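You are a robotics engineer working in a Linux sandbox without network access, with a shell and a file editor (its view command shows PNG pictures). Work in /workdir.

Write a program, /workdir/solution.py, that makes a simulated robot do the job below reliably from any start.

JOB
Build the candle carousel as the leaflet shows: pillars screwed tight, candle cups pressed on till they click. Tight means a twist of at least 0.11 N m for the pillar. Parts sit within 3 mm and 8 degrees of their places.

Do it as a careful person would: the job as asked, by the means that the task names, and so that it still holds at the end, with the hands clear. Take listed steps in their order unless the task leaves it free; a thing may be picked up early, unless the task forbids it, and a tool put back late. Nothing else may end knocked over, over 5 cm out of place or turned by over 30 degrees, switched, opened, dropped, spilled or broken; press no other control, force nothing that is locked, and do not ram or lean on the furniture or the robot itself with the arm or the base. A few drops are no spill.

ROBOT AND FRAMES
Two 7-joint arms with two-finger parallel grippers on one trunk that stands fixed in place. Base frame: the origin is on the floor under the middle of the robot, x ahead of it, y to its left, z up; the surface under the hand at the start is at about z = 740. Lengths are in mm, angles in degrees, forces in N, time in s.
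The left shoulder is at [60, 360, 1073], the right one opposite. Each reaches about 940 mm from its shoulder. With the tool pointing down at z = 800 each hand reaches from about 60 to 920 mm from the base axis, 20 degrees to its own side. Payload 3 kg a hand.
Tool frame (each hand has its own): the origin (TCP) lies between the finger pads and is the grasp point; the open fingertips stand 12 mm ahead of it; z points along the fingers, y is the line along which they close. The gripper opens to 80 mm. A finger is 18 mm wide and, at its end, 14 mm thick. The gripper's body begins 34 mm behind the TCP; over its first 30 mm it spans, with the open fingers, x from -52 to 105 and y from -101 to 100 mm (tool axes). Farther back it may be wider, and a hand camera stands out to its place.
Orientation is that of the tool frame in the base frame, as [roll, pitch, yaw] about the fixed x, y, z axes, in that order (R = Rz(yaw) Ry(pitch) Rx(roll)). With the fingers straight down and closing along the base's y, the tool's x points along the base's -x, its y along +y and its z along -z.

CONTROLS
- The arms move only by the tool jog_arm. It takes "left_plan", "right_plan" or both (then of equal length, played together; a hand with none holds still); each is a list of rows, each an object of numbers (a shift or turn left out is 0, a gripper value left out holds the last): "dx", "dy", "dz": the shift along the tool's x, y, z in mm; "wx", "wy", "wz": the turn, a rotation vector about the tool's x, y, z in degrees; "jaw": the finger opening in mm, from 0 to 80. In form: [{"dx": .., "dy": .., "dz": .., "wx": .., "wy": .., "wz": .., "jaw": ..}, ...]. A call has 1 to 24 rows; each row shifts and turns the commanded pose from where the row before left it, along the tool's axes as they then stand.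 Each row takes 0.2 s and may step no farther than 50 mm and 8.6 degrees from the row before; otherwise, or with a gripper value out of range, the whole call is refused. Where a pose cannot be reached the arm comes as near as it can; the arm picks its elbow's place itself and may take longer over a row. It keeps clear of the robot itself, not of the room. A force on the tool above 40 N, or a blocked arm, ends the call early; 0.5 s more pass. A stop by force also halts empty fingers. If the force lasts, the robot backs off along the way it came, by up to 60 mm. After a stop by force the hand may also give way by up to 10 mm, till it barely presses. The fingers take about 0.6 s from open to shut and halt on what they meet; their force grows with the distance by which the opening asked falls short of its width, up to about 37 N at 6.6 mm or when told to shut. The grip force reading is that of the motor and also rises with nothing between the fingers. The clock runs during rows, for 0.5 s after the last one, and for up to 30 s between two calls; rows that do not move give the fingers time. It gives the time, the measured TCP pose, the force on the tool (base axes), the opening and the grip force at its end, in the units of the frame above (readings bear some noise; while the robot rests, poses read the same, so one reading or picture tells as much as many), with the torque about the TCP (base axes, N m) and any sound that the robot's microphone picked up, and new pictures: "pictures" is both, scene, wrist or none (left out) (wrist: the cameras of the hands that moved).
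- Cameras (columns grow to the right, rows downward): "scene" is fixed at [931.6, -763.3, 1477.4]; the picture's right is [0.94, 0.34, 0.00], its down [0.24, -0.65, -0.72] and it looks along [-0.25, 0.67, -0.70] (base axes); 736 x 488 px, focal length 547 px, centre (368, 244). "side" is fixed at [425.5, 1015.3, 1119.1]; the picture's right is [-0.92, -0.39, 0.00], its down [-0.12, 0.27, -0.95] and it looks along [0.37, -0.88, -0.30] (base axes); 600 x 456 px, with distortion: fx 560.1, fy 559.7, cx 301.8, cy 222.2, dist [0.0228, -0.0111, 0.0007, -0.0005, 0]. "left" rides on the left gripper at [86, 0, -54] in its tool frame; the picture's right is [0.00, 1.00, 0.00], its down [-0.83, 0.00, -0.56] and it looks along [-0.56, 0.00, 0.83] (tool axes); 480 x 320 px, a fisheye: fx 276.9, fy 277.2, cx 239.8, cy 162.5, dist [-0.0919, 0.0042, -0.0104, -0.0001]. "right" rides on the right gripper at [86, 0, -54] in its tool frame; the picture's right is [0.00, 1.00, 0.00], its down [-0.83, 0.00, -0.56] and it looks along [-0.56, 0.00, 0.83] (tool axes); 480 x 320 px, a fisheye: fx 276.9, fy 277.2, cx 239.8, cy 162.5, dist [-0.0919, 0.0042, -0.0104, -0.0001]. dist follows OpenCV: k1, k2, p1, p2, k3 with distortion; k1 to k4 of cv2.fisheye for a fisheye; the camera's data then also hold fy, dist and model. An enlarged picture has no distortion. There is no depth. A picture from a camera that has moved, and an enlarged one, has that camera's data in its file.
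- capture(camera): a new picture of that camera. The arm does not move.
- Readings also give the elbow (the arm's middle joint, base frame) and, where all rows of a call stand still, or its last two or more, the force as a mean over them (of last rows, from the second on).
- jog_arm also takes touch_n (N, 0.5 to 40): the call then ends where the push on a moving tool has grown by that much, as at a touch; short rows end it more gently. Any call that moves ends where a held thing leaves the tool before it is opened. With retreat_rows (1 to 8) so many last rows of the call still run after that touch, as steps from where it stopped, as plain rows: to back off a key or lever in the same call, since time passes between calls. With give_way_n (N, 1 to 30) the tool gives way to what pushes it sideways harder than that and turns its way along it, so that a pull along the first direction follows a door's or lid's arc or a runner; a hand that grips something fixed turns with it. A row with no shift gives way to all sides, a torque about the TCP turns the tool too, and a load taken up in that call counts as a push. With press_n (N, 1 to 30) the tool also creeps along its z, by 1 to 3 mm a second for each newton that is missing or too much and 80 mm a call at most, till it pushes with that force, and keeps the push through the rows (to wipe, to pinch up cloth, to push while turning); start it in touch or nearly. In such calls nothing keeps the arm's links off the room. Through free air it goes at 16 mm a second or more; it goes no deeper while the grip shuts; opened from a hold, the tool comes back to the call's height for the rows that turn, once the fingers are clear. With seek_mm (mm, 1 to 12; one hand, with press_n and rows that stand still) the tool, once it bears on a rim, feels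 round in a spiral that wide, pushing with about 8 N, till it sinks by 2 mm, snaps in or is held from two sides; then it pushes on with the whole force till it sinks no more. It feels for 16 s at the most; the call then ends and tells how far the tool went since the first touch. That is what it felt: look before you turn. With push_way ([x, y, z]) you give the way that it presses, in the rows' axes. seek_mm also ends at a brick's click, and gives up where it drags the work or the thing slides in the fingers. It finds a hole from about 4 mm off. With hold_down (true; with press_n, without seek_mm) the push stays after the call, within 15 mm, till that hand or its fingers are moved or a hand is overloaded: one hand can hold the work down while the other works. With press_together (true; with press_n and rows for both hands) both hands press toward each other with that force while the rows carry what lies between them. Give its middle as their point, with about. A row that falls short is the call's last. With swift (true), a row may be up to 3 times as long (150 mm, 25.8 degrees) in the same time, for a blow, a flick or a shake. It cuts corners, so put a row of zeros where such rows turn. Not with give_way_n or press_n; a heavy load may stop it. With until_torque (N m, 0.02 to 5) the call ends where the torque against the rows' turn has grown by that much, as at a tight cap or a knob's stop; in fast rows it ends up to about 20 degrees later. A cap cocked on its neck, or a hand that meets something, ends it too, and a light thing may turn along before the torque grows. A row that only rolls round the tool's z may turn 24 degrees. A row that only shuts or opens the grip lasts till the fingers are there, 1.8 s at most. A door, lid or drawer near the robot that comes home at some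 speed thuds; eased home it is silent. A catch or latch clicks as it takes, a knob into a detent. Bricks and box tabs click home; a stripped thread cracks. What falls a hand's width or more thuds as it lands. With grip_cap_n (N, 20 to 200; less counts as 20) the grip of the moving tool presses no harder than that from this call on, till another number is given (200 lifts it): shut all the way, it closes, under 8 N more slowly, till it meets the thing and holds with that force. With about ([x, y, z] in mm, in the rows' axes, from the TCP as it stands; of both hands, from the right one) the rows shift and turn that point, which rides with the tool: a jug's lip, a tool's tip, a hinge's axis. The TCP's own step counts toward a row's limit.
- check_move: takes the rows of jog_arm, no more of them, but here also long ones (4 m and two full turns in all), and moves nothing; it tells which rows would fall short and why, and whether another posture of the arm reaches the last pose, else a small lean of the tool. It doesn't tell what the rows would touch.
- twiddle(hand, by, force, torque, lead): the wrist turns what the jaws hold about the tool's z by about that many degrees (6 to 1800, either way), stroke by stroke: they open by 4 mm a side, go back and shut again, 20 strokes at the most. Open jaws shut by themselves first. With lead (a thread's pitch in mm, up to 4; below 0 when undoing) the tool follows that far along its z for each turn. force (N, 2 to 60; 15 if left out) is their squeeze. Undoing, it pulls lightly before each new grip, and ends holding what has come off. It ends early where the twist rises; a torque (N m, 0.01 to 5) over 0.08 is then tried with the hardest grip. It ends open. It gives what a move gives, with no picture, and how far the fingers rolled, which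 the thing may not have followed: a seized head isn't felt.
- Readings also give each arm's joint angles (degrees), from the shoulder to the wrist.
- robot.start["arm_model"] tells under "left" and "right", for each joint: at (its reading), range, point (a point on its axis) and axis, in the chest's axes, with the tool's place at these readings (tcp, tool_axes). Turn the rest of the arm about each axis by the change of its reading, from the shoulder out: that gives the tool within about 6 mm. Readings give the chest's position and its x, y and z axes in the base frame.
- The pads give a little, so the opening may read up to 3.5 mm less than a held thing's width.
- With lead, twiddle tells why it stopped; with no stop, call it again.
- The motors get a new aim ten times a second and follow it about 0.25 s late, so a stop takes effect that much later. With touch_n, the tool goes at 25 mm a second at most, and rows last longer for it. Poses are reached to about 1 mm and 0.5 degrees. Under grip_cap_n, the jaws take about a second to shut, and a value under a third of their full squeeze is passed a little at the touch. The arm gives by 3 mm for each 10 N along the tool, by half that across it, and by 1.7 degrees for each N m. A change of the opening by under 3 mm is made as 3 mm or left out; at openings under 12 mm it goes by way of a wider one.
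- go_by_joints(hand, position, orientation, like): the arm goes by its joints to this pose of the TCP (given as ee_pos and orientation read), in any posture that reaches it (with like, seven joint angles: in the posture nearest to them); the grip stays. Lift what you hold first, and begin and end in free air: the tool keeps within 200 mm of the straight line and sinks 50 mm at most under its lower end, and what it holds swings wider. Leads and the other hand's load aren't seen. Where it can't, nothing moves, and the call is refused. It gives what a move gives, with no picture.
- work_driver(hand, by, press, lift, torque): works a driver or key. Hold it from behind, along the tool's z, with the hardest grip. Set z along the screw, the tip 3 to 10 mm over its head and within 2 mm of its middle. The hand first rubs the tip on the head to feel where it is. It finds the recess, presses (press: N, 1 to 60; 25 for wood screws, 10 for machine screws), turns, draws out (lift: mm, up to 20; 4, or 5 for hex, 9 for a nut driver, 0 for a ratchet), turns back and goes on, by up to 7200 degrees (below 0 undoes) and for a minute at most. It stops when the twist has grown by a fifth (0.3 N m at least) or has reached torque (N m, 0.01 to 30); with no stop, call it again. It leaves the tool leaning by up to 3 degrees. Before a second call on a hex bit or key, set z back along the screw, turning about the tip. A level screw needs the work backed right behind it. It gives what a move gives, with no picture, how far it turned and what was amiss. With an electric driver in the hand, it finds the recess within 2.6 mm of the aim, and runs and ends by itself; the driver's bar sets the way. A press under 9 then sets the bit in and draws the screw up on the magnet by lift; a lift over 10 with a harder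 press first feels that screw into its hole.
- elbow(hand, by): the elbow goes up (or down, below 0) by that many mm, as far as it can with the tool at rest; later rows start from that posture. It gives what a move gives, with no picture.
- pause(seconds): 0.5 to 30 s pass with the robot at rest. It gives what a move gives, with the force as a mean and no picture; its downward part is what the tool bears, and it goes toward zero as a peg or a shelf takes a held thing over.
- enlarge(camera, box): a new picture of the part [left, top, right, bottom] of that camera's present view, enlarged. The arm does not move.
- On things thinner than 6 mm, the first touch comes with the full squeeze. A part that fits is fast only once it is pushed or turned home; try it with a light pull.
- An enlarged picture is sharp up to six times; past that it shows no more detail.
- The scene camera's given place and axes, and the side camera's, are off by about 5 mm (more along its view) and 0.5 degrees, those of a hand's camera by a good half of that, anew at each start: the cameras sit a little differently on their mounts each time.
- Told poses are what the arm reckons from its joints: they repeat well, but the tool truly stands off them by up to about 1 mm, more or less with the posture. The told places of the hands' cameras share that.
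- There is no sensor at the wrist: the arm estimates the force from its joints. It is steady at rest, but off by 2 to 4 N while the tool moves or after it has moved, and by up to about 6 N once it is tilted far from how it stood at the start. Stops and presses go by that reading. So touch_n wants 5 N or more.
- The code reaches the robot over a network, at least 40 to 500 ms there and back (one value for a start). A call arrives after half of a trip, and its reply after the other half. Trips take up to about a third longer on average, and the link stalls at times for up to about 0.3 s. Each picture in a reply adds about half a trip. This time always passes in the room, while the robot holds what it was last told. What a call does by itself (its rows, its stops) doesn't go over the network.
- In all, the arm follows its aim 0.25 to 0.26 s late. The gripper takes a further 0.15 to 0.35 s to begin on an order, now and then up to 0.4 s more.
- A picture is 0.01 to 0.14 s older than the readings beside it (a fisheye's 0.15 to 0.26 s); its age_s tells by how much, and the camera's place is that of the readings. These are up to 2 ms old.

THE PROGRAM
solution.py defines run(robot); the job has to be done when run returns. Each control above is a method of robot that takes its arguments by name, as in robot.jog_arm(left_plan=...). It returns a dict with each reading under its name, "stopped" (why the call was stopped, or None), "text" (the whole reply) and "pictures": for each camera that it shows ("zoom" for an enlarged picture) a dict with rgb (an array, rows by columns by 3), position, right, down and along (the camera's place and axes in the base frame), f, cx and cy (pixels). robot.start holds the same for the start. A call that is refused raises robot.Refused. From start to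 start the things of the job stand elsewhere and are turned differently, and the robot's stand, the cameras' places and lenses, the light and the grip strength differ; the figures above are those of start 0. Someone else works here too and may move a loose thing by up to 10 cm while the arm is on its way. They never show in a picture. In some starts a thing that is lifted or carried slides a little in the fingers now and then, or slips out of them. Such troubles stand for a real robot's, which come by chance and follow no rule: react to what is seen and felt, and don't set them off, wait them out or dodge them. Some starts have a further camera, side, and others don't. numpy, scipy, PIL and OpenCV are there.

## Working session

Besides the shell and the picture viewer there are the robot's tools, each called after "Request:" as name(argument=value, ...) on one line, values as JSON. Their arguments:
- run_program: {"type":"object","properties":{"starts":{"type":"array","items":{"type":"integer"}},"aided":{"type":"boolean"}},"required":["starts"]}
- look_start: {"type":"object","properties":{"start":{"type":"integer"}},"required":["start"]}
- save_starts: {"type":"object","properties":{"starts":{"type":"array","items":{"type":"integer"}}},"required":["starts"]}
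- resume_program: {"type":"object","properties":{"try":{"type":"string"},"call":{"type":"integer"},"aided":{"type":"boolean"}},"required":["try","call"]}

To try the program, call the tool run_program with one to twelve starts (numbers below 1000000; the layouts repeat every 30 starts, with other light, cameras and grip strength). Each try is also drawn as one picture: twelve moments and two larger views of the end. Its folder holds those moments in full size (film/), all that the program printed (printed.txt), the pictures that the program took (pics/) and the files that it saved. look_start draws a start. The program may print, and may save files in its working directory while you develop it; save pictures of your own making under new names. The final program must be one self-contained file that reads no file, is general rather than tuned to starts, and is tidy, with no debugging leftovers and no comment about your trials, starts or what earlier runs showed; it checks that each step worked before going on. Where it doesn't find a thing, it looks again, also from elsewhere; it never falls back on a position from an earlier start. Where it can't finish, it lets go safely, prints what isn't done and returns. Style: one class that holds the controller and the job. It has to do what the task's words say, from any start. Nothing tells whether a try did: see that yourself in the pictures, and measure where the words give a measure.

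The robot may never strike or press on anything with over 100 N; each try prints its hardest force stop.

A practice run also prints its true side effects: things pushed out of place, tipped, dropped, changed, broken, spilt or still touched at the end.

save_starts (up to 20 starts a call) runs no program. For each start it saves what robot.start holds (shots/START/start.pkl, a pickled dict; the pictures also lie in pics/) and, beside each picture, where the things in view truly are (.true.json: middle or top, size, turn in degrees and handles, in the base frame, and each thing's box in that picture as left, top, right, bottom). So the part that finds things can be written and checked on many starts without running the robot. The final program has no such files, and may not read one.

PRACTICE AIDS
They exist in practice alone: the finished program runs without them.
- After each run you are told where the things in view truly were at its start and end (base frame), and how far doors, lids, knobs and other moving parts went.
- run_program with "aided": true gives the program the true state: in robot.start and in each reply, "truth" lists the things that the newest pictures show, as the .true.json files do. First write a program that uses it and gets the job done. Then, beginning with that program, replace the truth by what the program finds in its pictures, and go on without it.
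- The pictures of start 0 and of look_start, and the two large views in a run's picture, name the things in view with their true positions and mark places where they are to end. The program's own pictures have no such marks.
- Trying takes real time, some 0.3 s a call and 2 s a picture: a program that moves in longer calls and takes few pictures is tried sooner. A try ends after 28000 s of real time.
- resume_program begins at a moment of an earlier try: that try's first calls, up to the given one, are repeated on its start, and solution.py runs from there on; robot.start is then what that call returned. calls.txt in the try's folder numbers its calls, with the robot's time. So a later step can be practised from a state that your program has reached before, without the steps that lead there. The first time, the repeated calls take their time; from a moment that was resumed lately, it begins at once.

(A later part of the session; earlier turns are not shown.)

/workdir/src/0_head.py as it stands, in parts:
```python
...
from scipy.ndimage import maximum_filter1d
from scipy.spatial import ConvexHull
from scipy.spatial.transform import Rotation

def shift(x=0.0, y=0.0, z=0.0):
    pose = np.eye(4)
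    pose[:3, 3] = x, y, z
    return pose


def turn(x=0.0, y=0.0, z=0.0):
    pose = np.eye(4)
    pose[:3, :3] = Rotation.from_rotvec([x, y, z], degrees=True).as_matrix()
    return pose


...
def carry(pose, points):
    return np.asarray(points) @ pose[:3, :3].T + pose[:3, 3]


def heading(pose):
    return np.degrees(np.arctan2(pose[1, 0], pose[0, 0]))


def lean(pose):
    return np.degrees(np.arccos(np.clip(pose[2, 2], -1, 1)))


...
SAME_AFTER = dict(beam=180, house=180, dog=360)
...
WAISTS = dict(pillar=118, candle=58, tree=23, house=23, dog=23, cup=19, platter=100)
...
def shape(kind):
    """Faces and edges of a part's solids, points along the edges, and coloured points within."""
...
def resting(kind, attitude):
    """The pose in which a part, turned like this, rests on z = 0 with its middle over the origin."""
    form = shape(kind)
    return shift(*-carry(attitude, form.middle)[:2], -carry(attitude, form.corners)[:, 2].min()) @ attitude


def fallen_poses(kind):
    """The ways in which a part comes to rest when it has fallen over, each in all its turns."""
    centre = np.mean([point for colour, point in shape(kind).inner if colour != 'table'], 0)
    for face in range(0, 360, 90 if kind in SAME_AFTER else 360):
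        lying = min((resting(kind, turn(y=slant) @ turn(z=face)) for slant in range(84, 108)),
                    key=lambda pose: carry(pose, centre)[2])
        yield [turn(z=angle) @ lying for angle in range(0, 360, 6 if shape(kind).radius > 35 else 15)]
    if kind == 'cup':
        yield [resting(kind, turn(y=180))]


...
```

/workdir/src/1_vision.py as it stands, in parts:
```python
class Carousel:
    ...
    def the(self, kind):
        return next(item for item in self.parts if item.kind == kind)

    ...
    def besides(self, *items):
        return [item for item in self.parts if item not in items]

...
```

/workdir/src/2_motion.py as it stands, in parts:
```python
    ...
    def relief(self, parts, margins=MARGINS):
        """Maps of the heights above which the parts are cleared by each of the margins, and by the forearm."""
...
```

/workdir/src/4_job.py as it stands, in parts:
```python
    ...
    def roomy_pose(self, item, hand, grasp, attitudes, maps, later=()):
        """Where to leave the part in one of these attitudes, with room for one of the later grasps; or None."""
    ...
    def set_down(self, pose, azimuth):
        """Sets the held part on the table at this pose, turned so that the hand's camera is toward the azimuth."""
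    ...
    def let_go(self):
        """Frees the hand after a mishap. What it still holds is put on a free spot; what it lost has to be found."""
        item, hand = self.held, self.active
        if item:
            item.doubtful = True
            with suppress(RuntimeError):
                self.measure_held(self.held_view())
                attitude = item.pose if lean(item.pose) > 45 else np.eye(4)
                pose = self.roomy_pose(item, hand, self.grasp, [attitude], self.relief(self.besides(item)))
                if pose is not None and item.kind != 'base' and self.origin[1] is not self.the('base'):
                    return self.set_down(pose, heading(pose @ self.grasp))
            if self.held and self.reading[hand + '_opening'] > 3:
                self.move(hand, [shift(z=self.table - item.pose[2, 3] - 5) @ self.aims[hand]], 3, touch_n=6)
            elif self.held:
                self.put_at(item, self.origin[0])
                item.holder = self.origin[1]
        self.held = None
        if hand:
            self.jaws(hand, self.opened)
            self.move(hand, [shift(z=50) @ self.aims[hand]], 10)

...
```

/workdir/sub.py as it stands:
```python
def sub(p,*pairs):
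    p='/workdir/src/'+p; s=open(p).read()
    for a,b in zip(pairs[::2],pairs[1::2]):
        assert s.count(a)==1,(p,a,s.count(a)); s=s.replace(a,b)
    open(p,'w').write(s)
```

```bash
cd /workdir && cat src/2_motion.py; cat mk.py final.sh sm.sh p.sh m_full.py m_drop.py; cat src/9_dev.py
```

```text
    # ------------------------------------------------------------------ reach and room

    def chain(self, hand, joints):
        """The tool's poses at these joint angles, and a point and the axis of each joint."""
        model = self.arms[hand]
        frames, points, axes = np.tile(self.chest, (len(joints), 1, 1)), [], []
        for angles, point, axis in zip((joints - model['at']).T, np.array(model['point']), np.array(model['axis'])):
            points.append(frames[:, :3, :3] @ point + frames[:, :3, 3])
            axes.append(frames[:, :3, :3] @ axis)
            step = np.tile(np.eye(4), (len(joints), 1, 1))
            step[:, :3, :3] = Rotation.from_rotvec(np.outer(angles, axis), degrees=True).as_matrix()
            step[:, :3, 3] = point - step[:, :3, :3] @ point
            frames = frames @ step
        home = shift(*model['tcp'])
        home[:3, :3] = np.transpose(model['tool_axes'])
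        return frames @ home, np.stack(points, 1), np.stack(axes, 1)

    def postures(self, hand, tools):
        """Joint angles with the elbow up for these tool poses, and how many degrees they keep from a limit."""
        joints, free = np.tile([0.0, 25, 0, 90, 0, 65, 0], (len(tools), 1)), [0, 1, 3, 4, 5]
        for _ in range(14):
            reached, points, axes = self.chain(hand, joints)
            error = np.c_[(tools - reached)[:, :3, 3], 200 * (tools - reached)[:, :3, 2]]
            slopes = np.concatenate([np.cross(axes, reached[:, None, :3, 3] - points),
                                     np.cross(axes, 200 * reached[:, None, :3, 2])], 2)[:, free]
            damped = slopes @ slopes.transpose(0, 2, 1) + 100 * np.eye(5)
            step = np.linalg.solve(damped, slopes @ error[..., None])[..., 0]
            joints[:, free] += np.degrees(step) / np.maximum(1, abs(step).max(1, keepdims=True) / 0.4)
        sine = (np.cross(reached[:, :3, 0], tools[:, :3, 0]) * axes[:, 6]).sum(1)
        roll = np.degrees(np.arctan2(sine, (reached[:, :3, 0] * tools[:, :3, 0]).sum(1)))
        low, high = np.array(self.arms[hand]['range']).T
        middle = (low[6] + high[6]) / 2
        joints[:, 6] = middle + wrap(roll - middle)
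        low[3:6], high[4] = (28, -100, 0), 100
        spare = np.minimum(joints - low, high - joints).min(1)
        return joints, np.where(np.linalg.norm(error, axis=1) < 2, spare, -90)

    def relief(self, parts, margins=MARGINS):
        """Maps of the heights above which the parts are cleared by each of the margins, and by the forearm."""
        slices = []
        for item in parts:
            for dots in shape(item.kind).dots:
                points = carry(item.pose, dots)
                cells = ((points[:, :2] - CORNER) / CELL).round().astype(np.int32)[:, ::-1]
                top = points[:, 2].max()
                slices += [(z, cv2.convexHull(cells[points[:, 2] > z - 8]))
                           for z in np.arange(top, points[:, 2].min(), -4)]
        heights = np.zeros(EXTENT[::-1], np.int16)
        for z, corners in sorted(slices, key=lambda piece: piece[0]):
            cv2.fillConvexPoly(heights, corners, round(z))
        maps, kernels = [], [cv2.getStructuringElement(form, (3, 3)) for form in (cv2.MORPH_RECT, cv2.MORPH_CROSS)]
        for step in range(1, 37):
            heights = cv2.dilate(heights, kernels[step % 5 not in (1, 4)])
            if step * CELL in (*margins, 54):
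                maps.append(np.maximum(heights + round(0.8 * step * CELL), round(self.table + 0.1 * step * CELL)))
        return maps

    @staticmethod
    def rise(maps, points):
        """How far each set of points (sets, xyz, points) must rise to be above each map."""
        rows, columns = (np.clip((points[:, k] - np.float32(CORNER[k])) / CELL + 0.5, 0, EXTENT[1 - k] - 1)
                         for k in (0, 1))
        cells = np.int32(rows) * EXTENT[0] + np.int32(columns)
        return np.array([(heights.take(cells) - points[:, 2]).max(1) for heights in maps])

    def lifts_needed(self, hand, tools, joints, body, maps):
        """For each margin, how far each tool pose must rise for the arm and these points of the hand to be clear."""
        _, points, axes = self.chain(hand, joints)
        elbow, wrist = points[:, 3], points[:, 5] - (0, 0, 12)
        links = [wrist + (elbow - wrist) * share + axes[:, 5] * side
                 for share in (0, 0.15, 0.3) for side in (-70, 0, 70)]
        points = np.float32(tools[:, :3]) @ np.float32(np.c_[body, np.ones(len(body))].T)
        return np.maximum(self.rise(maps[-1:], np.stack(links, 2)), self.rise(maps[:-1], points))

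    def hand_body(self, opening):
        pieces = [carry(item.pose, skin(item.kind)) for item in self.hand_parts(np.eye(4), opening)]
        return np.concatenate([*pieces, skin('wrist')])

    def ease(self, hand, tools, opening, maps, least=2.5):
        """How comfortably the hand comes down to each pose: by its clearance and reach, and 0 if under the least."""
        flat = tools.reshape(-1, 4, 4)
        joints, spare = self.postures(hand, np.concatenate([flat, shift(z=110) @ flat]))
        joints, spare = joints[:len(flat)], spare.reshape(2, -1).min(0)
        result, near = np.zeros(len(flat)), (spare > 3) & (flat[:, 2, 2] < -0.48)
        if near.any():
            clear = self.lifts_needed(hand, flat[near], joints[near], self.hand_body(opening), maps) < 0
            result[near] = np.minimum(np.array((0, *MARGINS))[clear.sum(0)], spare[near] / 2.5)
            result[near] *= 1 - abs(joints[near, 6] + 45) / 2000
        return (result * (result > least)).reshape(tools.shape[:-2])

    @staticmethod
    @lru_cache(None)
    def grasps(kind):
        """Tool poses in the part's frame: a row for each way to hold it, a column for each like turn of it."""
        return np.array([[turn(z=angle) @ polar(offset, azimuth, z) @ pointing(azimuth, tilt)
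                          for angle in range(0, 360, SAME_AFTER.get(kind, 15))]
                         for z, azimuth, tilt, offset in GRASPS[kind] + ROUGH.get(kind, [])])
import sys,glob,pickle,base64,zlib
from types import SimpleNamespace
import numpy as np
# mk.py main.py [try call] 
src=''.join(open(f).read() for f in sorted(glob.glob('/workdir/src/[0-8]_*.py')))+open('/workdir/src/9_dev.py').read()
st,call='',0
if len(sys.argv)>3:
    call=int(sys.argv[3]); L=pickle.load(open(f'/workdir/runs/{sys.argv[2]}/log.pkl','rb'))
    if call in L['states']: st=L['states'][call]
    else:
        d=pickle.loads(zlib.decompress(L['states'][max(k for k in L['states'] if k<call)]))
        e=[e for e in L['log'] if e['views'][-1]['call']==call][-1]; P={p.serial:p for p in d['parts']}; tag=e['views'][-1]
        for n,k,p,h,f in e["parts"]: P[n].pose=p; P[n].holder=P.get(h); P[n].fast=f
        P[e['item']].pose=e['after']; d['active']=tag['hand']; d['aims'][tag['hand']]=tag['tool']; d['held']=P.get(e['held'])
        if d['held']: d['grasp']=np.linalg.inv(d['held'].pose)@tag['tool']
        st=zlib.compress(pickle.dumps(d))
    st=base64.b64encode(st).decode()
open('/workdir/solution.py','w').write(src+f'STATE,CALL,TAIL={st!r},{call},2500\n'+open(sys.argv[1]).read())
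#!/bin/bash
cd /workdir; { cat src/[0-4]_*.py | sed -e :a -e '/^\n*$/{$d;N;ba' -e '}'; printf '\n\ndef run(robot):\n    Carousel(robot).run()\n'; } > solution.py
python3 -c "import solution"; wc -l solution.py; awk 'length>120{print FNR": "$0}' solution.py; tail -8 solution.py
#!/bin/bash
# sm.sh runs... : compact summary
for r in "$@"; do python3 - $r <<'P'
import sys,re
r=sys.argv[1]; out=[]; 
for l in open(f'/workdir/runs/{r}/printed.txt'):
    m=re.search(r'#(\d+) t(\d+) ===== (\w+)',l)
    if m and m[3] not in('mishap',): out.append(' %s@%s'%(m[3][:4],m[1]))
    elif 'PICK' in l: w=l.split(); out.append(' [%s %s%s]'%(w[3][:3],w[4][0],w[10]))
    elif ' touch ' in l and 'off' in l and 'touch_n' not in l: out.append(' t%s'%l.split()[3])
    elif 'tint' in l: out.append('(%s)'%l.split()[-1][1:])
    elif 'twiddle' in l: out.append(' w%s%s'%(re.search(r'rolled: (-?\d+)',l)[1],'!' if 'twist' in l else ''))
    elif 'snap' in l or 'click' in l: out.append('*')
    elif '!!!!!' in l: out.append('\n   !!'+l.strip()[:150]+'\n   ')
    elif 'HELD' in l:
        m=re.search(r'l([\d.]+)\) d \[(.*?)\]',l); d=[float(x) for x in m[2].split()]
        if abs(d[2])>2.5 or float(m[1])>3 and max(map(abs,d))>2.5: out.append(' SLID(%s l%s dz%.0f)'%(l.split()[0],m[1],d[2]))
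    elif l.startswith(('Not done','The carousel')): out.append('\n   '+l.strip())
print(r,''.join(out))
P
done
#!/bin/bash
# p.sh run from_call to_call [grep -v pattern]
awk -v a=$2 -v b=$3 '{ if (match($0,/#[0-9]+/)) n=substr($0,RSTART+1,RLENGTH-1)+0; if (n>=a && n<=b) print }' runs/$1/printed.txt | grep -v '^ *$' | sed -e 's/the force on the tool changed by as much as was.*/TOUCH/; s/ (right hand)//; s/ (left hand)//; s/  */ /g; s/ \[\]$//' | grep -v -e "${4:-zzzz}" | cut -c1-${W:-190}
def main(c):
    c.run()
def main(c):
    b=[t for t in c.robot.truth if t['name']=='carousel base'][0]['centre']
    G={(673,-16):[('tree',45),('house',45),('dog',45)],(757,-40):[('candle',0),('pillar',0),('candle',14)],(762,10):[('platter',0),('fan',0),('beam',0),('pillar',14)],(719,140):[('dog',-32),('cup',45),('platter',40)]}
    todo=G[min(G,key=lambda p:np.hypot(p[0]-b[0],p[1]-b[1]))]
    c.survey(); c.site=c.choose_site()
    for kind,tilt in todo:
        c.snapshot('drop'+kind)
        maps=c.relief(c.parts)
        opts=[(c.plan(i,i.pose),i) for i in c.parts if i.kind==kind and lean(i.pose)<45]
        plan,item=max(opts,key=lambda o:o[0].score)
        if plan.score<=0: c.say('no plan',kind); continue
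        try:
            c.pick(item,plan,27); h=c.active
            if tilt: c.move(h,[shift(z=8)@c.aims[h]@turn(y=tilt)])
            c.jaws(h,c.opened); c.jaws(h,0); c.measure_held(c.held_view())
        except RuntimeError as e: c.say('!!!!!',e); c.let_go()
        for _ in range(5):
            c.snapshot('work')
            try:
                c.survey(); fallen=[i for i in c.parts if lean(i.pose)>45]
                c.say('TRUE',[(t['name'][-9:],t['centre'],t['tilt']) for t in c.robot.truth if t['tilt']>5])
                if not fallen: break
                c.stand_up(fallen[0])
            except RuntimeError as e: c.say('!!!!!',e); c.let_go()


import pickle, time, traceback, base64, zlib
KIND={'carousel base':'base','carousel platter':'platter','dog figure':'dog','doghouse figure':'house','fir tree figure':'tree','crossbeam':'beam','fan wheel':'fan','red candle':'candle','pillar':'pillar','candle cup':'cup'}
class Proxy:
    def __init__(s,r,n): s.r=r; s.n=n; s.start=r.start; s.Refused=r.Refused; s.truth=r.start.get('truth',[]); s.last=None
    def __getattr__(s,name):
        f=getattr(s.r,name)
        def g(**kw):
            s.n+=1; r=f(**kw); s.last=r
            if r.get('truth') and name in('capture','enlarge'): s.truth=r['truth']
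            if name=='twiddle': print('   #%d'%s.n,'twiddle',r[kw['hand']+'_ee_pos'],r['text'][r['text'].find('fingers rolled'):][:300].replace('\n',' '))
            if name=='jog_arm':
                h='left' if 'left_plan' in kw else 'right'; o={k:v for k,v in kw.items() if 'plan' not in k and k!='push_way'}
                extra=[l for l in r['text'].split('\n') if any(w in l for w in('sound','click','heard','since','thud','crack','left the','slid','short'))]
                if r['stopped'] or 'press_n' in kw or extra: print('   #%d'%s.n,h,o,r[h+'_ee_pos'],'F',r[h+'_wrist_force'],'Mz',r[h+'_moment'][2],'w',r[h+'_opening'],(r['stopped'] or '')[:110].replace('stopped in ','').replace('the force on the tool changed by as much as was asked; the commanded pose now lies on','touch'),extra)
            return r
        return g
def fmt(T): return '(%.1f %.1f %.1f | %.1f l%.1f)'%(*T[:3,3],heading(T),lean(T))
class Dev(Carousel):
    log=[]; states={}
    def say(s,*a): print('#%d t%.0f'%(s.robot.n,s.reading['time_s']),*a)
    def view_from(s,hand,pic):
        v=super().view_from(hand,pic); v.tag=dict(call=s.robot.n,hand=hand,tool=s.tool(hand),opening=s.reading[hand+'_opening'],corr=s.corrections[hand],zoom=pic.get('model')!='fisheye',green=s.greens.get(hand)); return v
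    def err(s,item,T):
        L=[t for t in s.robot.truth if KIND.get(t['name'])==item.kind]; e=''
        if L:
            m=(T@shift(2*(item.kind=='dog'),0,shape(item.kind).middle[2]))[:3,3]
            t=min(L,key=lambda t:np.linalg.norm(t['centre']-m)); d=m-t['centre']
            if np.hypot(*d[:2])<40: e='err %.1f %.1f %.1f'%tuple(d)+(' yaw %.1f'%wrap(heading(T)-t['yaw'],PERIODS.get(item.kind,180)) if item.kind in(*PERIODS,'beam') else '')
        return e
    def locate(s,item,views,spread,frame=None,starts=(np.eye(4),),focus=None):
        before=item.pose; snap=[(p.serial,p.kind,p.pose,p.holder and p.holder.serial,p.fast) for p in s.parts]
        q,T=super().locate(item,views,spread,frame,starts,focus)
        s.log.append(dict(views=[v.tag for v in views],parts=snap,item=item.serial,held=s.held and s.held.serial,after=T,q=q,spread=spread,frame=frame,truth=s.robot.truth,focus=bool(focus)))
        s.say('  fit',item.kind,'held' if item is s.held else '','Z' if views[0].tag['zoom'] else 'W','F' if focus else '','q%.2f'%q,fmt(T),'d',np.round((T-before)[:3,3],1),s.err(item,T))
        try:
            v=views[-1]; im=(255*(v.rgb/255.)**.7).astype(np.uint8); P,n=s.outline(v,[new_part(item.kind,T)],s.besides(item)); uv=s.project(v,P)
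            for u,w in uv: im[int(round(w)),int(round(u))]=(0,255,255)
            if not v.tag['zoom'] and len(uv): a0=np.maximum(uv.min(0)-25,0).astype(int);b0=(uv.max(0)+25).astype(int); im=im[a0[1]:b0[1],a0[0]:b0[0]]
            cv2.imwrite('ov_%04d_%s.jpg'%(v.tag['call'],item.kind),im[...,::-1],[1,90])
        except Exception as x: pass
        return q,T
    def measure_held(s,view,slides=True):
        b=s.held.pose; super().measure_held(view,slides); s.say('  HELD',s.held.kind,fmt(s.held.pose),'d',np.round((s.held.pose-b)[:3,3],1),s.err(s.held,s.held.pose))
    def press(s,hand,force,rows,**o):
        r=super().press(hand,force,rows,**o)
        if s.held and getattr(s,'goal',None) is not None: s.say('  PROUD',s.held.kind,force,np.round((s.held.pose-s.goal)[[2,0,1],3],1))
        return r
    def sight_ring(s,goal,view):
        b=s.held.pose; r=super().sight_ring(goal,view); F=turn(z=heading(s.tool(s.active)))[:3,:3]
        s.say('  RING moved',np.round((r-goal)[:3,3]@F,1),'foot moved',np.round((s.held.pose-b)[:3,3]@F,1))
        try:
            im=(255*(view.rgb/255.)**.7).astype(np.uint8); P,n=s.outline(view,[s.held,new_part('ring',r)],[])
            for u,w in s.project(view,P): im[int(round(w)),int(round(u))]=(0,255,255)
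            cv2.imwrite('ov_%04d_ring.jpg'%view.tag['call'],im[...,::-1],[1,90])
        except Exception as x: pass
        return r
    def spot_studs(s,base,view,within):
        T=super().spot_studs(base,view,within); s.say('  STUDS',fmt(T),s.err(base,T)); return T
    def foot_tint(s,view):
        r=super().foot_tint(view); s.say('  tint %.2f'%r); return r
    def pick(s,item,plan,rise=30):
        t=item.pose@plan.grasp; s.say('PICK',item.kind,plan.hand,'score %.1f az %.0f tilt %.0f'%(getattr(plan,'score',0),heading(t),np.degrees(np.arcsin(t[2,0]))),fmt(item.pose)); super().pick(item,plan,rise); s.say('  opening',s.reading[plan.hand+'_opening'],s.reading[plan.hand+'_grip_force'],'joints',s.reading[plan.hand+'_joint angles'])
    def touch_down(s,goal):
        s.goal=goal; e=np.round((s.held.pose-goal)[:2,3],1); super().touch_down(goal); t=s.tool(s.active); s.say('  touch %.1f'%(s.held.pose-goal)[2,3],'off',e,np.round((s.held.pose-goal)[:2,3],1),'az %.0f'%heading(t))
    def glide(s,hand,poses,*a,**k):
        n=s.robot.n
        try: return super().glide(hand,poses,*a,**k)
        finally:
            e=(s.tool(hand)-poses[-1])[:3,3]
            if np.linalg.norm(e)>1.5 or (s.robot.n>n+1 and len(poses)<3): s.say('  glide calls',s.robot.n-n,'err',np.round(e,1),s.reading[hand+'_joint angles'])
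    def release(s,holder=None):
        s.say('  release',s.held.kind,fmt(s.held.pose)); super().release(holder)
    def snapshot(s,what):
        d={k:v for k,v in s.__dict__.items() if k not in('robot','reading','seats')}
        d['lenses']={h:dict(l,rgb=np.zeros(l['rgb'].shape,np.uint8)) for h,l in s.lenses.items()}
        s.states[s.robot.n]=zlib.compress(pickle.dumps(d)); s.say('=====',what,'cpu %.0f'%time.process_time())
        pickle.dump(dict(log=s.log,states=s.states),open('log.pkl','wb'))
    def mount(s,kind,*a): s.snapshot(kind); return super().mount(kind,*a)
    def draw_base_near(s): s.snapshot('base'); return super().draw_base_near()
    def work(s):
        s.snapshot('work')
        if s.reading['time_s']>LIMIT: raise SystemExit
        try: return super().work()
        except Exception as e:
            s.say('!!!!!',e if type(e) is RuntimeError else traceback.format_exc()[-900:]); s.snapshot('mishap')
            s.mishaps=getattr(s,'mishaps',0)+1
            if s.mishaps>MISHAPS: raise SystemExit
            raise
    def let_go(s):
        try: return super().let_go()
        except Exception as e: s.say('!!!!! let_go',e if type(e) is RuntimeError else traceback.format_exc()[-900:]); raise
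    def find(s,item,views,*a):
        super().find(item,views,*a); s.say('FOUND',item.kind,fmt(item.pose),'seen %.2f'%s.seen(item,views),s.err(item,item.pose))
    def gather(s): s.snapshot('gather'); return super().gather()
LIMIT,MISHAPS=2200,6
def run(robot):
    if STATE:
        c=Dev.__new__(Dev); c.__dict__.update(pickle.loads(zlib.decompress(base64.b64decode(STATE)))); c.robot=Proxy(robot,CALL); c.reading=dict(robot.start); c.mishaps=0; [p.__dict__.setdefault('shaken',False) for p in c.parts]
    else: c=Dev(Proxy(robot,0))
    try: main(c)
    except BaseException: print(traceback.format_exc()[-900:])
    c.snapshot('end')
    print(' '*TAIL)
```

```bash
cd /workdir && cp -r src src_bak6 && cat sub.py xlib.py | head -60; cat > q1.py <<'E'
import importlib.util,glob
src=''.join(open(f).read() for f in sorted(glob.glob('/workdir/src/[0-4]_*.py')))
exec(src)
for kind in WAISTS:
    centre=np.mean([p for c,p in shape(kind).inner if c!='table'],0)
    for face in range(0,360,90 if kind in SAME_AFTER else 360):
        sl=np.arange(40,181)
        h=np.array([carry(resting(kind,turn(y=s)@turn(z=face)),centre)[2] for s in sl])
        print(kind,face,[(int(sl[i]),round(h[i],1), round(min(h[:i].max(),h[i:].max())-h[i],2)) for i in range(1,len(sl)-1) if h[i]<h[i-1] and h[i]<=h[i+1]])
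E
python3 q1.py
```

```text
def sub(p,*pairs):
    p='/workdir/src/'+p; s=open(p).read()
    for a,b in zip(pairs[::2],pairs[1::2]):
        assert s.count(a)==1,(p,a,s.count(a)); s=s.replace(a,b)
    open(p,'w').write(s)
import numpy as np
from scipy.spatial.transform import Rotation as Rot, Slerp
def tool(az,tilt=0):
    """az: direction of tool x (camera side) in plan; tilt: fingers lean toward az"""
    a,t=np.radians([az,tilt]); h=np.array([np.cos(a),np.sin(a),0]); up=np.array([0,0,1.])
    z=h*np.sin(t)-up*np.cos(t); x=h*np.cos(t)+up*np.sin(t)
    return np.column_stack([x,np.cross(z,x),z])
class X:
    def __init__(s,robot):
        s.r=robot; s.st=dict(robot.start); s.n=0
    def upd(s,r,what=''):
        s.st.update(r); s.n+=1
        if r.get('stopped'): print('  STOP',what,r['stopped'])
        return r
    def pose(s,h):
        return np.array(s.st[h+'_ee_pos'],float),Rot.from_euler('xyz',s.st[h+'_orientation'],degrees=True).as_matrix()
    def rows(s,h,wps,step=40,turn=8):
        p,R=s.pose(h); out=[]
        for q,Q in wps:
            q=np.array(q,float); Q=R if Q is None else Q
            rv=Rot.from_matrix(R.T@Q).as_rotvec(degrees=True)
            n=int(max(1,np.ceil(np.linalg.norm(q-p)/step),np.ceil(np.linalg.norm(rv)/turn)))
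            d=(q-p)/n
            for i in range(n):
                l=R.T@d; out.append(dict(dx=l[0],dy=l[1],dz=l[2],wx=rv[0]/n,wy=rv[1]/n,wz=rv[2]/n))
                R=R@Rot.from_rotvec(rv/n,degrees=True).as_matrix()
            p=q
        return [{k:float(v) for k,v in r.items()} for r in out]
    def go(s,h,p,R=None,jaw=None,step=40,via=(),**kw):
        rows=s.rows(h,list(via)+[(p,R)],step)
        if jaw is not None: rows[0]['jaw']=jaw
        for i in range(0,len(rows),24):
            r=s.upd(s.r.jog_arm(**{h+'_plan':rows[i:i+24]},**kw),'go')
            if r['stopped']: break
        q,Q=s.pose(h)
        print('go',h,np.round(p,1),'err',np.round(q-p,1),None if R is None else np.round(Rot.from_matrix(Q@R.T).as_rotvec(degrees=True),2),'F',s.st[h+'_wrist_force'],'M',s.st[h+'_moment'],'j',s.st[h+'_joint angles'],'t',s.st['time_s'])
        return r
    def jaw(s,h,w,**kw):
        r=s.upd(s.r.jog_arm(**{h+'_plan':[dict(jaw=w)]},**kw))
        print('jaw',h,w,s.st[h+'_opening'],s.st[h+'_grip_force'],'F',s.st[h+'_wrist_force'])
        return r
    def cap(s,c): return s.upd(s.r.capture(camera=c))['pictures'][c]
    def zoom(s,c,box): return s.r.enlarge(camera=c,box=[int(round(b)) for b in box])['pictures']['zoom']
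    def things(s,n): return [t for t in s.truth if t['name']==n]
    def cam(s,h):
        p,R=s.pose(h)
        c=dict(s.r.start['pictures'][h]); c['position']=p+R@[86.2,0,-54.3]
        c['right']=R@[0,1,0]; c['down']=R@[-.8274,0,-.5617]; c['along']=R@[-.5617,0,.8274]
        return c
    def zoom_at(s,c,P,half):
        cam=s.cam(c) if c in('left','right') else s.r.start['pictures'][c]
        u,v=project(cam,np.array([P],float))[0]
        H,W=cam['rgb'].shape[:2]
        u=np.clip(u,half,W-half);v=np.clip(v,half,H-half)
        return s.zoom(c,[u-half,v-half,u+half,v+half])
pillar 0 [(90, np.float64(11.6), np.float64(46.15))]
candle 0 [(90, np.float64(6.0), np.float64(31.71))]
tree 0 [(95, np.float64(11.4), np.float64(12.12))]
house 0 [(87, np.float64(12.8), np.float64(7.94)), (134, np.float64(14.9), np.float64(5.85))]
house 90 [(91, np.float64(10.6), np.float64(12.53))]
house 180 [(87, np.float64(12.0), np.float64(8.77)), (134, np.float64(14.3), np.float64(6.45))]
house 270 [(91, np.float64(11.3), np.float64(12.12))]
dog 0 [(84, np.float64(11.6), np.float64(10.95))]
dog 90 [(94, np.float64(10.3), np.float64(13.51))]
dog 180 [(106, np.float64(10.7), np.float64(14.07))]
dog 270 [(94, np.float64(9.8), np.float64(13.68))]
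cup 0 [(67, np.float64(14.7), np.float64(2.2)), (105, np.float64(13.2), np.float64(3.69))]
platter 0 [(106, np.float64(43.4), np.float64(8.0))]
```

```bash
cd /workdir && python3 - <<'E'
from sub import sub
sub('0_head.py',"""        lying = min((resting(kind, turn(y=slant) @ turn(z=face)) for slant in range(84, 108)),
                    key=lambda pose: carry(pose, centre)[2])
        yield [turn(z=angle) @ lying for angle in range(0, 360, 6 if shape(kind).radius > 35 else 15)]
""","""        poses = np.array([resting(kind, turn(y=slant) @ turn(z=face)) for slant in range(55, 120)])
        for lying in poses[argrelmin(poses[:, 2] @ (*centre, 1))]:
            yield [turn(z=angle) @ lying for angle in range(0, 360, 6 if shape(kind).radius > 35 else 15)]
""","from scipy.spatial import ConvexHull\n","from scipy.signal import argrelmin\nfrom scipy.spatial import ConvexHull\n")
sub('4_job.py',"""                attitude = item.pose if lean(item.pose) > 45 else np.eye(4)
                pose = self.roomy_pose(item, hand, self.grasp, [attitude], self.relief(self.besides(item)))
                if pose is not None and item.kind != 'base' and self.origin[1] is not self.the('base'):
                    return self.set_down(pose, heading(pose @ self.grasp))
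""","""                attitudes, maps = [item.pose] + [np.eye(4)] * (lean(item.pose) < 45), self.relief(self.besides(item))
                was_lifted = item.kind != 'base' and not (item.kind == 'platter' and self.origin[1])
                for back in (0, 12, 24) if was_lifted else ():
                    pose = self.roomy_pose(item, hand, self.grasp @ shift(z=-back), attitudes, maps)
                    if pose is not None:
                        return self.set_down(pose, heading(pose @ self.grasp))
""")
E
cat >> q1.py <<'E'
for kind in WAISTS: print(kind,[round(lean(f[0])) for f in fallen_poses(kind)])
E
python3 q1.py | tail -8; grep -n "def resting" -A5 src/0_head.py; ./sm.sh 033_start186 | tail -20; ls runs | tail -12
```

```text
platter 0 [(106, np.float64(43.4), np.float64(8.0))]
pillar [90]
candle [90]
tree [95]
house [87, 91, 87, 91]
dog [84, 94, 106, 94]
cup [67, 105, 180]
platter [106]
227:def resting(kind, attitude):
228-    """The pose in which a part, turned like this, rests on z = 0 with its middle over the origin."""
229-    form = shape(kind)
230-    return shift(*-carry(attitude, form.middle)[:2], -carry(attitude, form.corners)[:, 2].min()) @ attitude
231-
232-
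033_start186  rake@133 [bea r43] SLID(#144 l28.8 dz-4) t0.0 work@154 rake@176 [bea r20] SLID(#189 l29.6 dz-5) SLID(#195 l4.9 dz-6) t-0.4 work@199 rake@220 [bea r0] t-0.9 work@242 work@263 tree@275 [pla l-0] [tre r-30](0.68) t3.7(0.25) hous@313 [pla r-0] [hou r-0] t-0.2 [hou r-36](0.75) t-0.4(0.25) dog@370 [pla l-0] [can r0] t-1.2 [dog r20] t-1.8 [dog l-30](0.96) t1.1(0.40) cup@449 [cup r-10]
   !!#461 t1392 !!!!! the right hand was stopped on its way: stopped in row 4 (right hand): the held thing left the tool; the commanded pose is now the mea
    work@464 [cup r25]
   !!#487 t1485 !!!!! the cup is not where it was
    work@489 [cup r-0]
   !!#514 t1584 !!!!! the cup is not where it was
    work@516 [cup r-0]
   !!#540 t1681 !!!!! the cup is not where it was
    work@542 [cup r-0]
   !!#568 t1788 !!!!! the cup is not where it was
    work@570 [cup r0]
   !!#595 t1898 !!!!! the cup is not where it was
    work@597 [cup r0]
   !!#622 t2011 !!!!! the cup is not where it was
    end@622
029_start220
029_start222
029_start223
029_start224
029_start226
029_start227
030_start212
030_start214
031_start212
032_start186
033_start186
034_start208
```

```bash
cd /workdir && sed -n '460,467p' runs/033_start186/calls.txt | cut -c1-160; wc -l runs/033_start186/calls.txt; python3 mk.py m_full.py 033_start186 464 && sed -i 's/^LIMIT,MISHAPS=2200,6/LIMIT,MISHAPS=3000,6/' solution.py && python3 -c "import solution"
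```

```text
460 1389.9 s enlarge
461 1392.4 s jog_arm
462 1392.6 s enlarge
463 1394.1 s jog_arm
464 1396.0 s jog_arm
465 1401.6 s jog_arm
466 1401.7 s capture
467 1408.1 s jog_arm
622 runs/033_start186/calls.txt
```

Request:
resume_program(try="033_start186", call=464, aided=true)

```text
start 186: the program ran to its end; ended at 2658 s after 325 calls; force stops 0; side effects: carousel dog is still touched; picture: runs/035_start186/film.png
truly, at the start (base frame, mm): carousel base middle [776.0, -111.0, 761.0], turned 86.0 degrees; carousel platter middle [622.0, 143.0, 825.0], turned -13.0 degrees; dog figure middle [890.0, -276.0, 763.0], turned -140.0 degrees; doghouse figure middle [651.0, -541.0, 762.0], turned -76.0 degrees; fir tree figure middle [906.0, -495.0, 766.0], turned -20.0 degrees; crossbeam middle [633.0, 329.0, 746.0], turned 97.0 degrees; fan wheel middle [888.0, 304.0, 765.0], turned -127.0 degrees; red candle middle [783.0, -272.0, 786.0], turned -88.0 degrees; red candle middle [785.0, -314.0, 786.0], turned -88.0 degrees; red candle middle [786.0, -356.0, 786.0], turned -88.0 degrees; red candle middle [788.0, -398.0, 786.0], turned -88.0 degrees; pillar middle [790.0, -446.0, 819.0], turned 2.0 degrees; pillar middle [791.0, -496.0, 819.0], turned 2.0 degrees; candle cup middle [665.0, -472.0, 754.0], turned -103.0 degrees; candle cup middle [658.0, -299.0, 754.0], turned 113.0 degrees; candle cup middle [675.0, -417.0, 754.0], turned -134.0 degrees
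truly, at the end (base frame, mm): carousel base middle [657.0, -62.0, 761.0], turned -2.0 degrees; carousel platter middle [657.0, -62.0, 849.0], turned -176.0 degrees; dog figure middle [720.0, 244.0, 1048.0], turned 90.0 degrees; doghouse figure middle [690.0, -126.0, 772.0], turned -111.0 degrees; fir tree figure middle [688.0, -76.0, 796.0], turned 113.0 degrees; crossbeam middle [612.0, -718.0, 746.0], turned -164.0 degrees; fan wheel middle [888.0, 304.0, 765.0], turned -127.0 degrees; red candle middle [784.0, -272.0, 786.0], turned -88.0 degrees; red candle middle [626.0, -564.0, 778.0], turned -120.0 degrees; red candle middle [786.0, -356.0, 786.0], turned -88.0 degrees; red candle middle [788.0, -398.0, 786.0], turned -88.0 degrees; pillar middle [727.0, -64.0, 832.0], turned 4.0 degrees; pillar middle [587.0, -60.0, 832.0], turned 28.0 degrees; candle cup middle [600.0, 209.0, 754.0], turned -92.0 degrees; candle cup middle [720.0, -2.0, 774.0], turned -125.0 degrees; candle cup middle [596.0, 2.0, 774.0], turned 103.0 degrees
```

```bash
cd /workdir && ./sm.sh 035_start186
```

```text
035_start186  work@464
   !!#469 t1412 !!!!! the right hand does not reach its goal
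    work@471 cup@494 [cup r-10] t1.2* cup@518 [cup r-10] t1.3* cup@542 [cup r-10]
   !!#554 t1636 !!!!! the dog is no longer where it was
   
   !!#555 t1636 !!!!! let_go                                          ~~~~~~~~~~~~~^^^^^^^^^
    work@555 [cup r-0]
   !!#587 t1788 !!!!! the cup is not where it was
   
   !!#588 t1788 !!!!! let_go joints',s.reading[plan.hand+'_joint angles'])
    work@588 [dog l0] SLID(#618 l97.2 dz-3) t-2.7 work@625 [dog l50] SLID(#661 l97.5 dz-5)
   !!#662 t2104 !!!!! the left hand was stopped on its way: stopped in row 18 (left hand): the held thing left the tool; the commanded pose is now the meas
    work@665 [dog l-31] SLID(#694 l13.1 dz-4) t-1.9 work@698 dog@718 [dog l-0] SLID(#731 l2.6 dz-3) t-2.2 [dog l-30]
   !!#749 t2454 !!!!! the house is no longer where it was
   
   !!#750 t2454 !!!!! let_go                                        ~~~~~~~~~~~~~^^^^^^^^^
    work@750
   !!#777 t2598 !!!!! the fallen dog cannot be taken up
   
   !!#778 t2598 !!!!! let_go , line 1591, in run
    work@778
   !!#789 t2658 !!!!! the dog is not to be seen
    end@789
```

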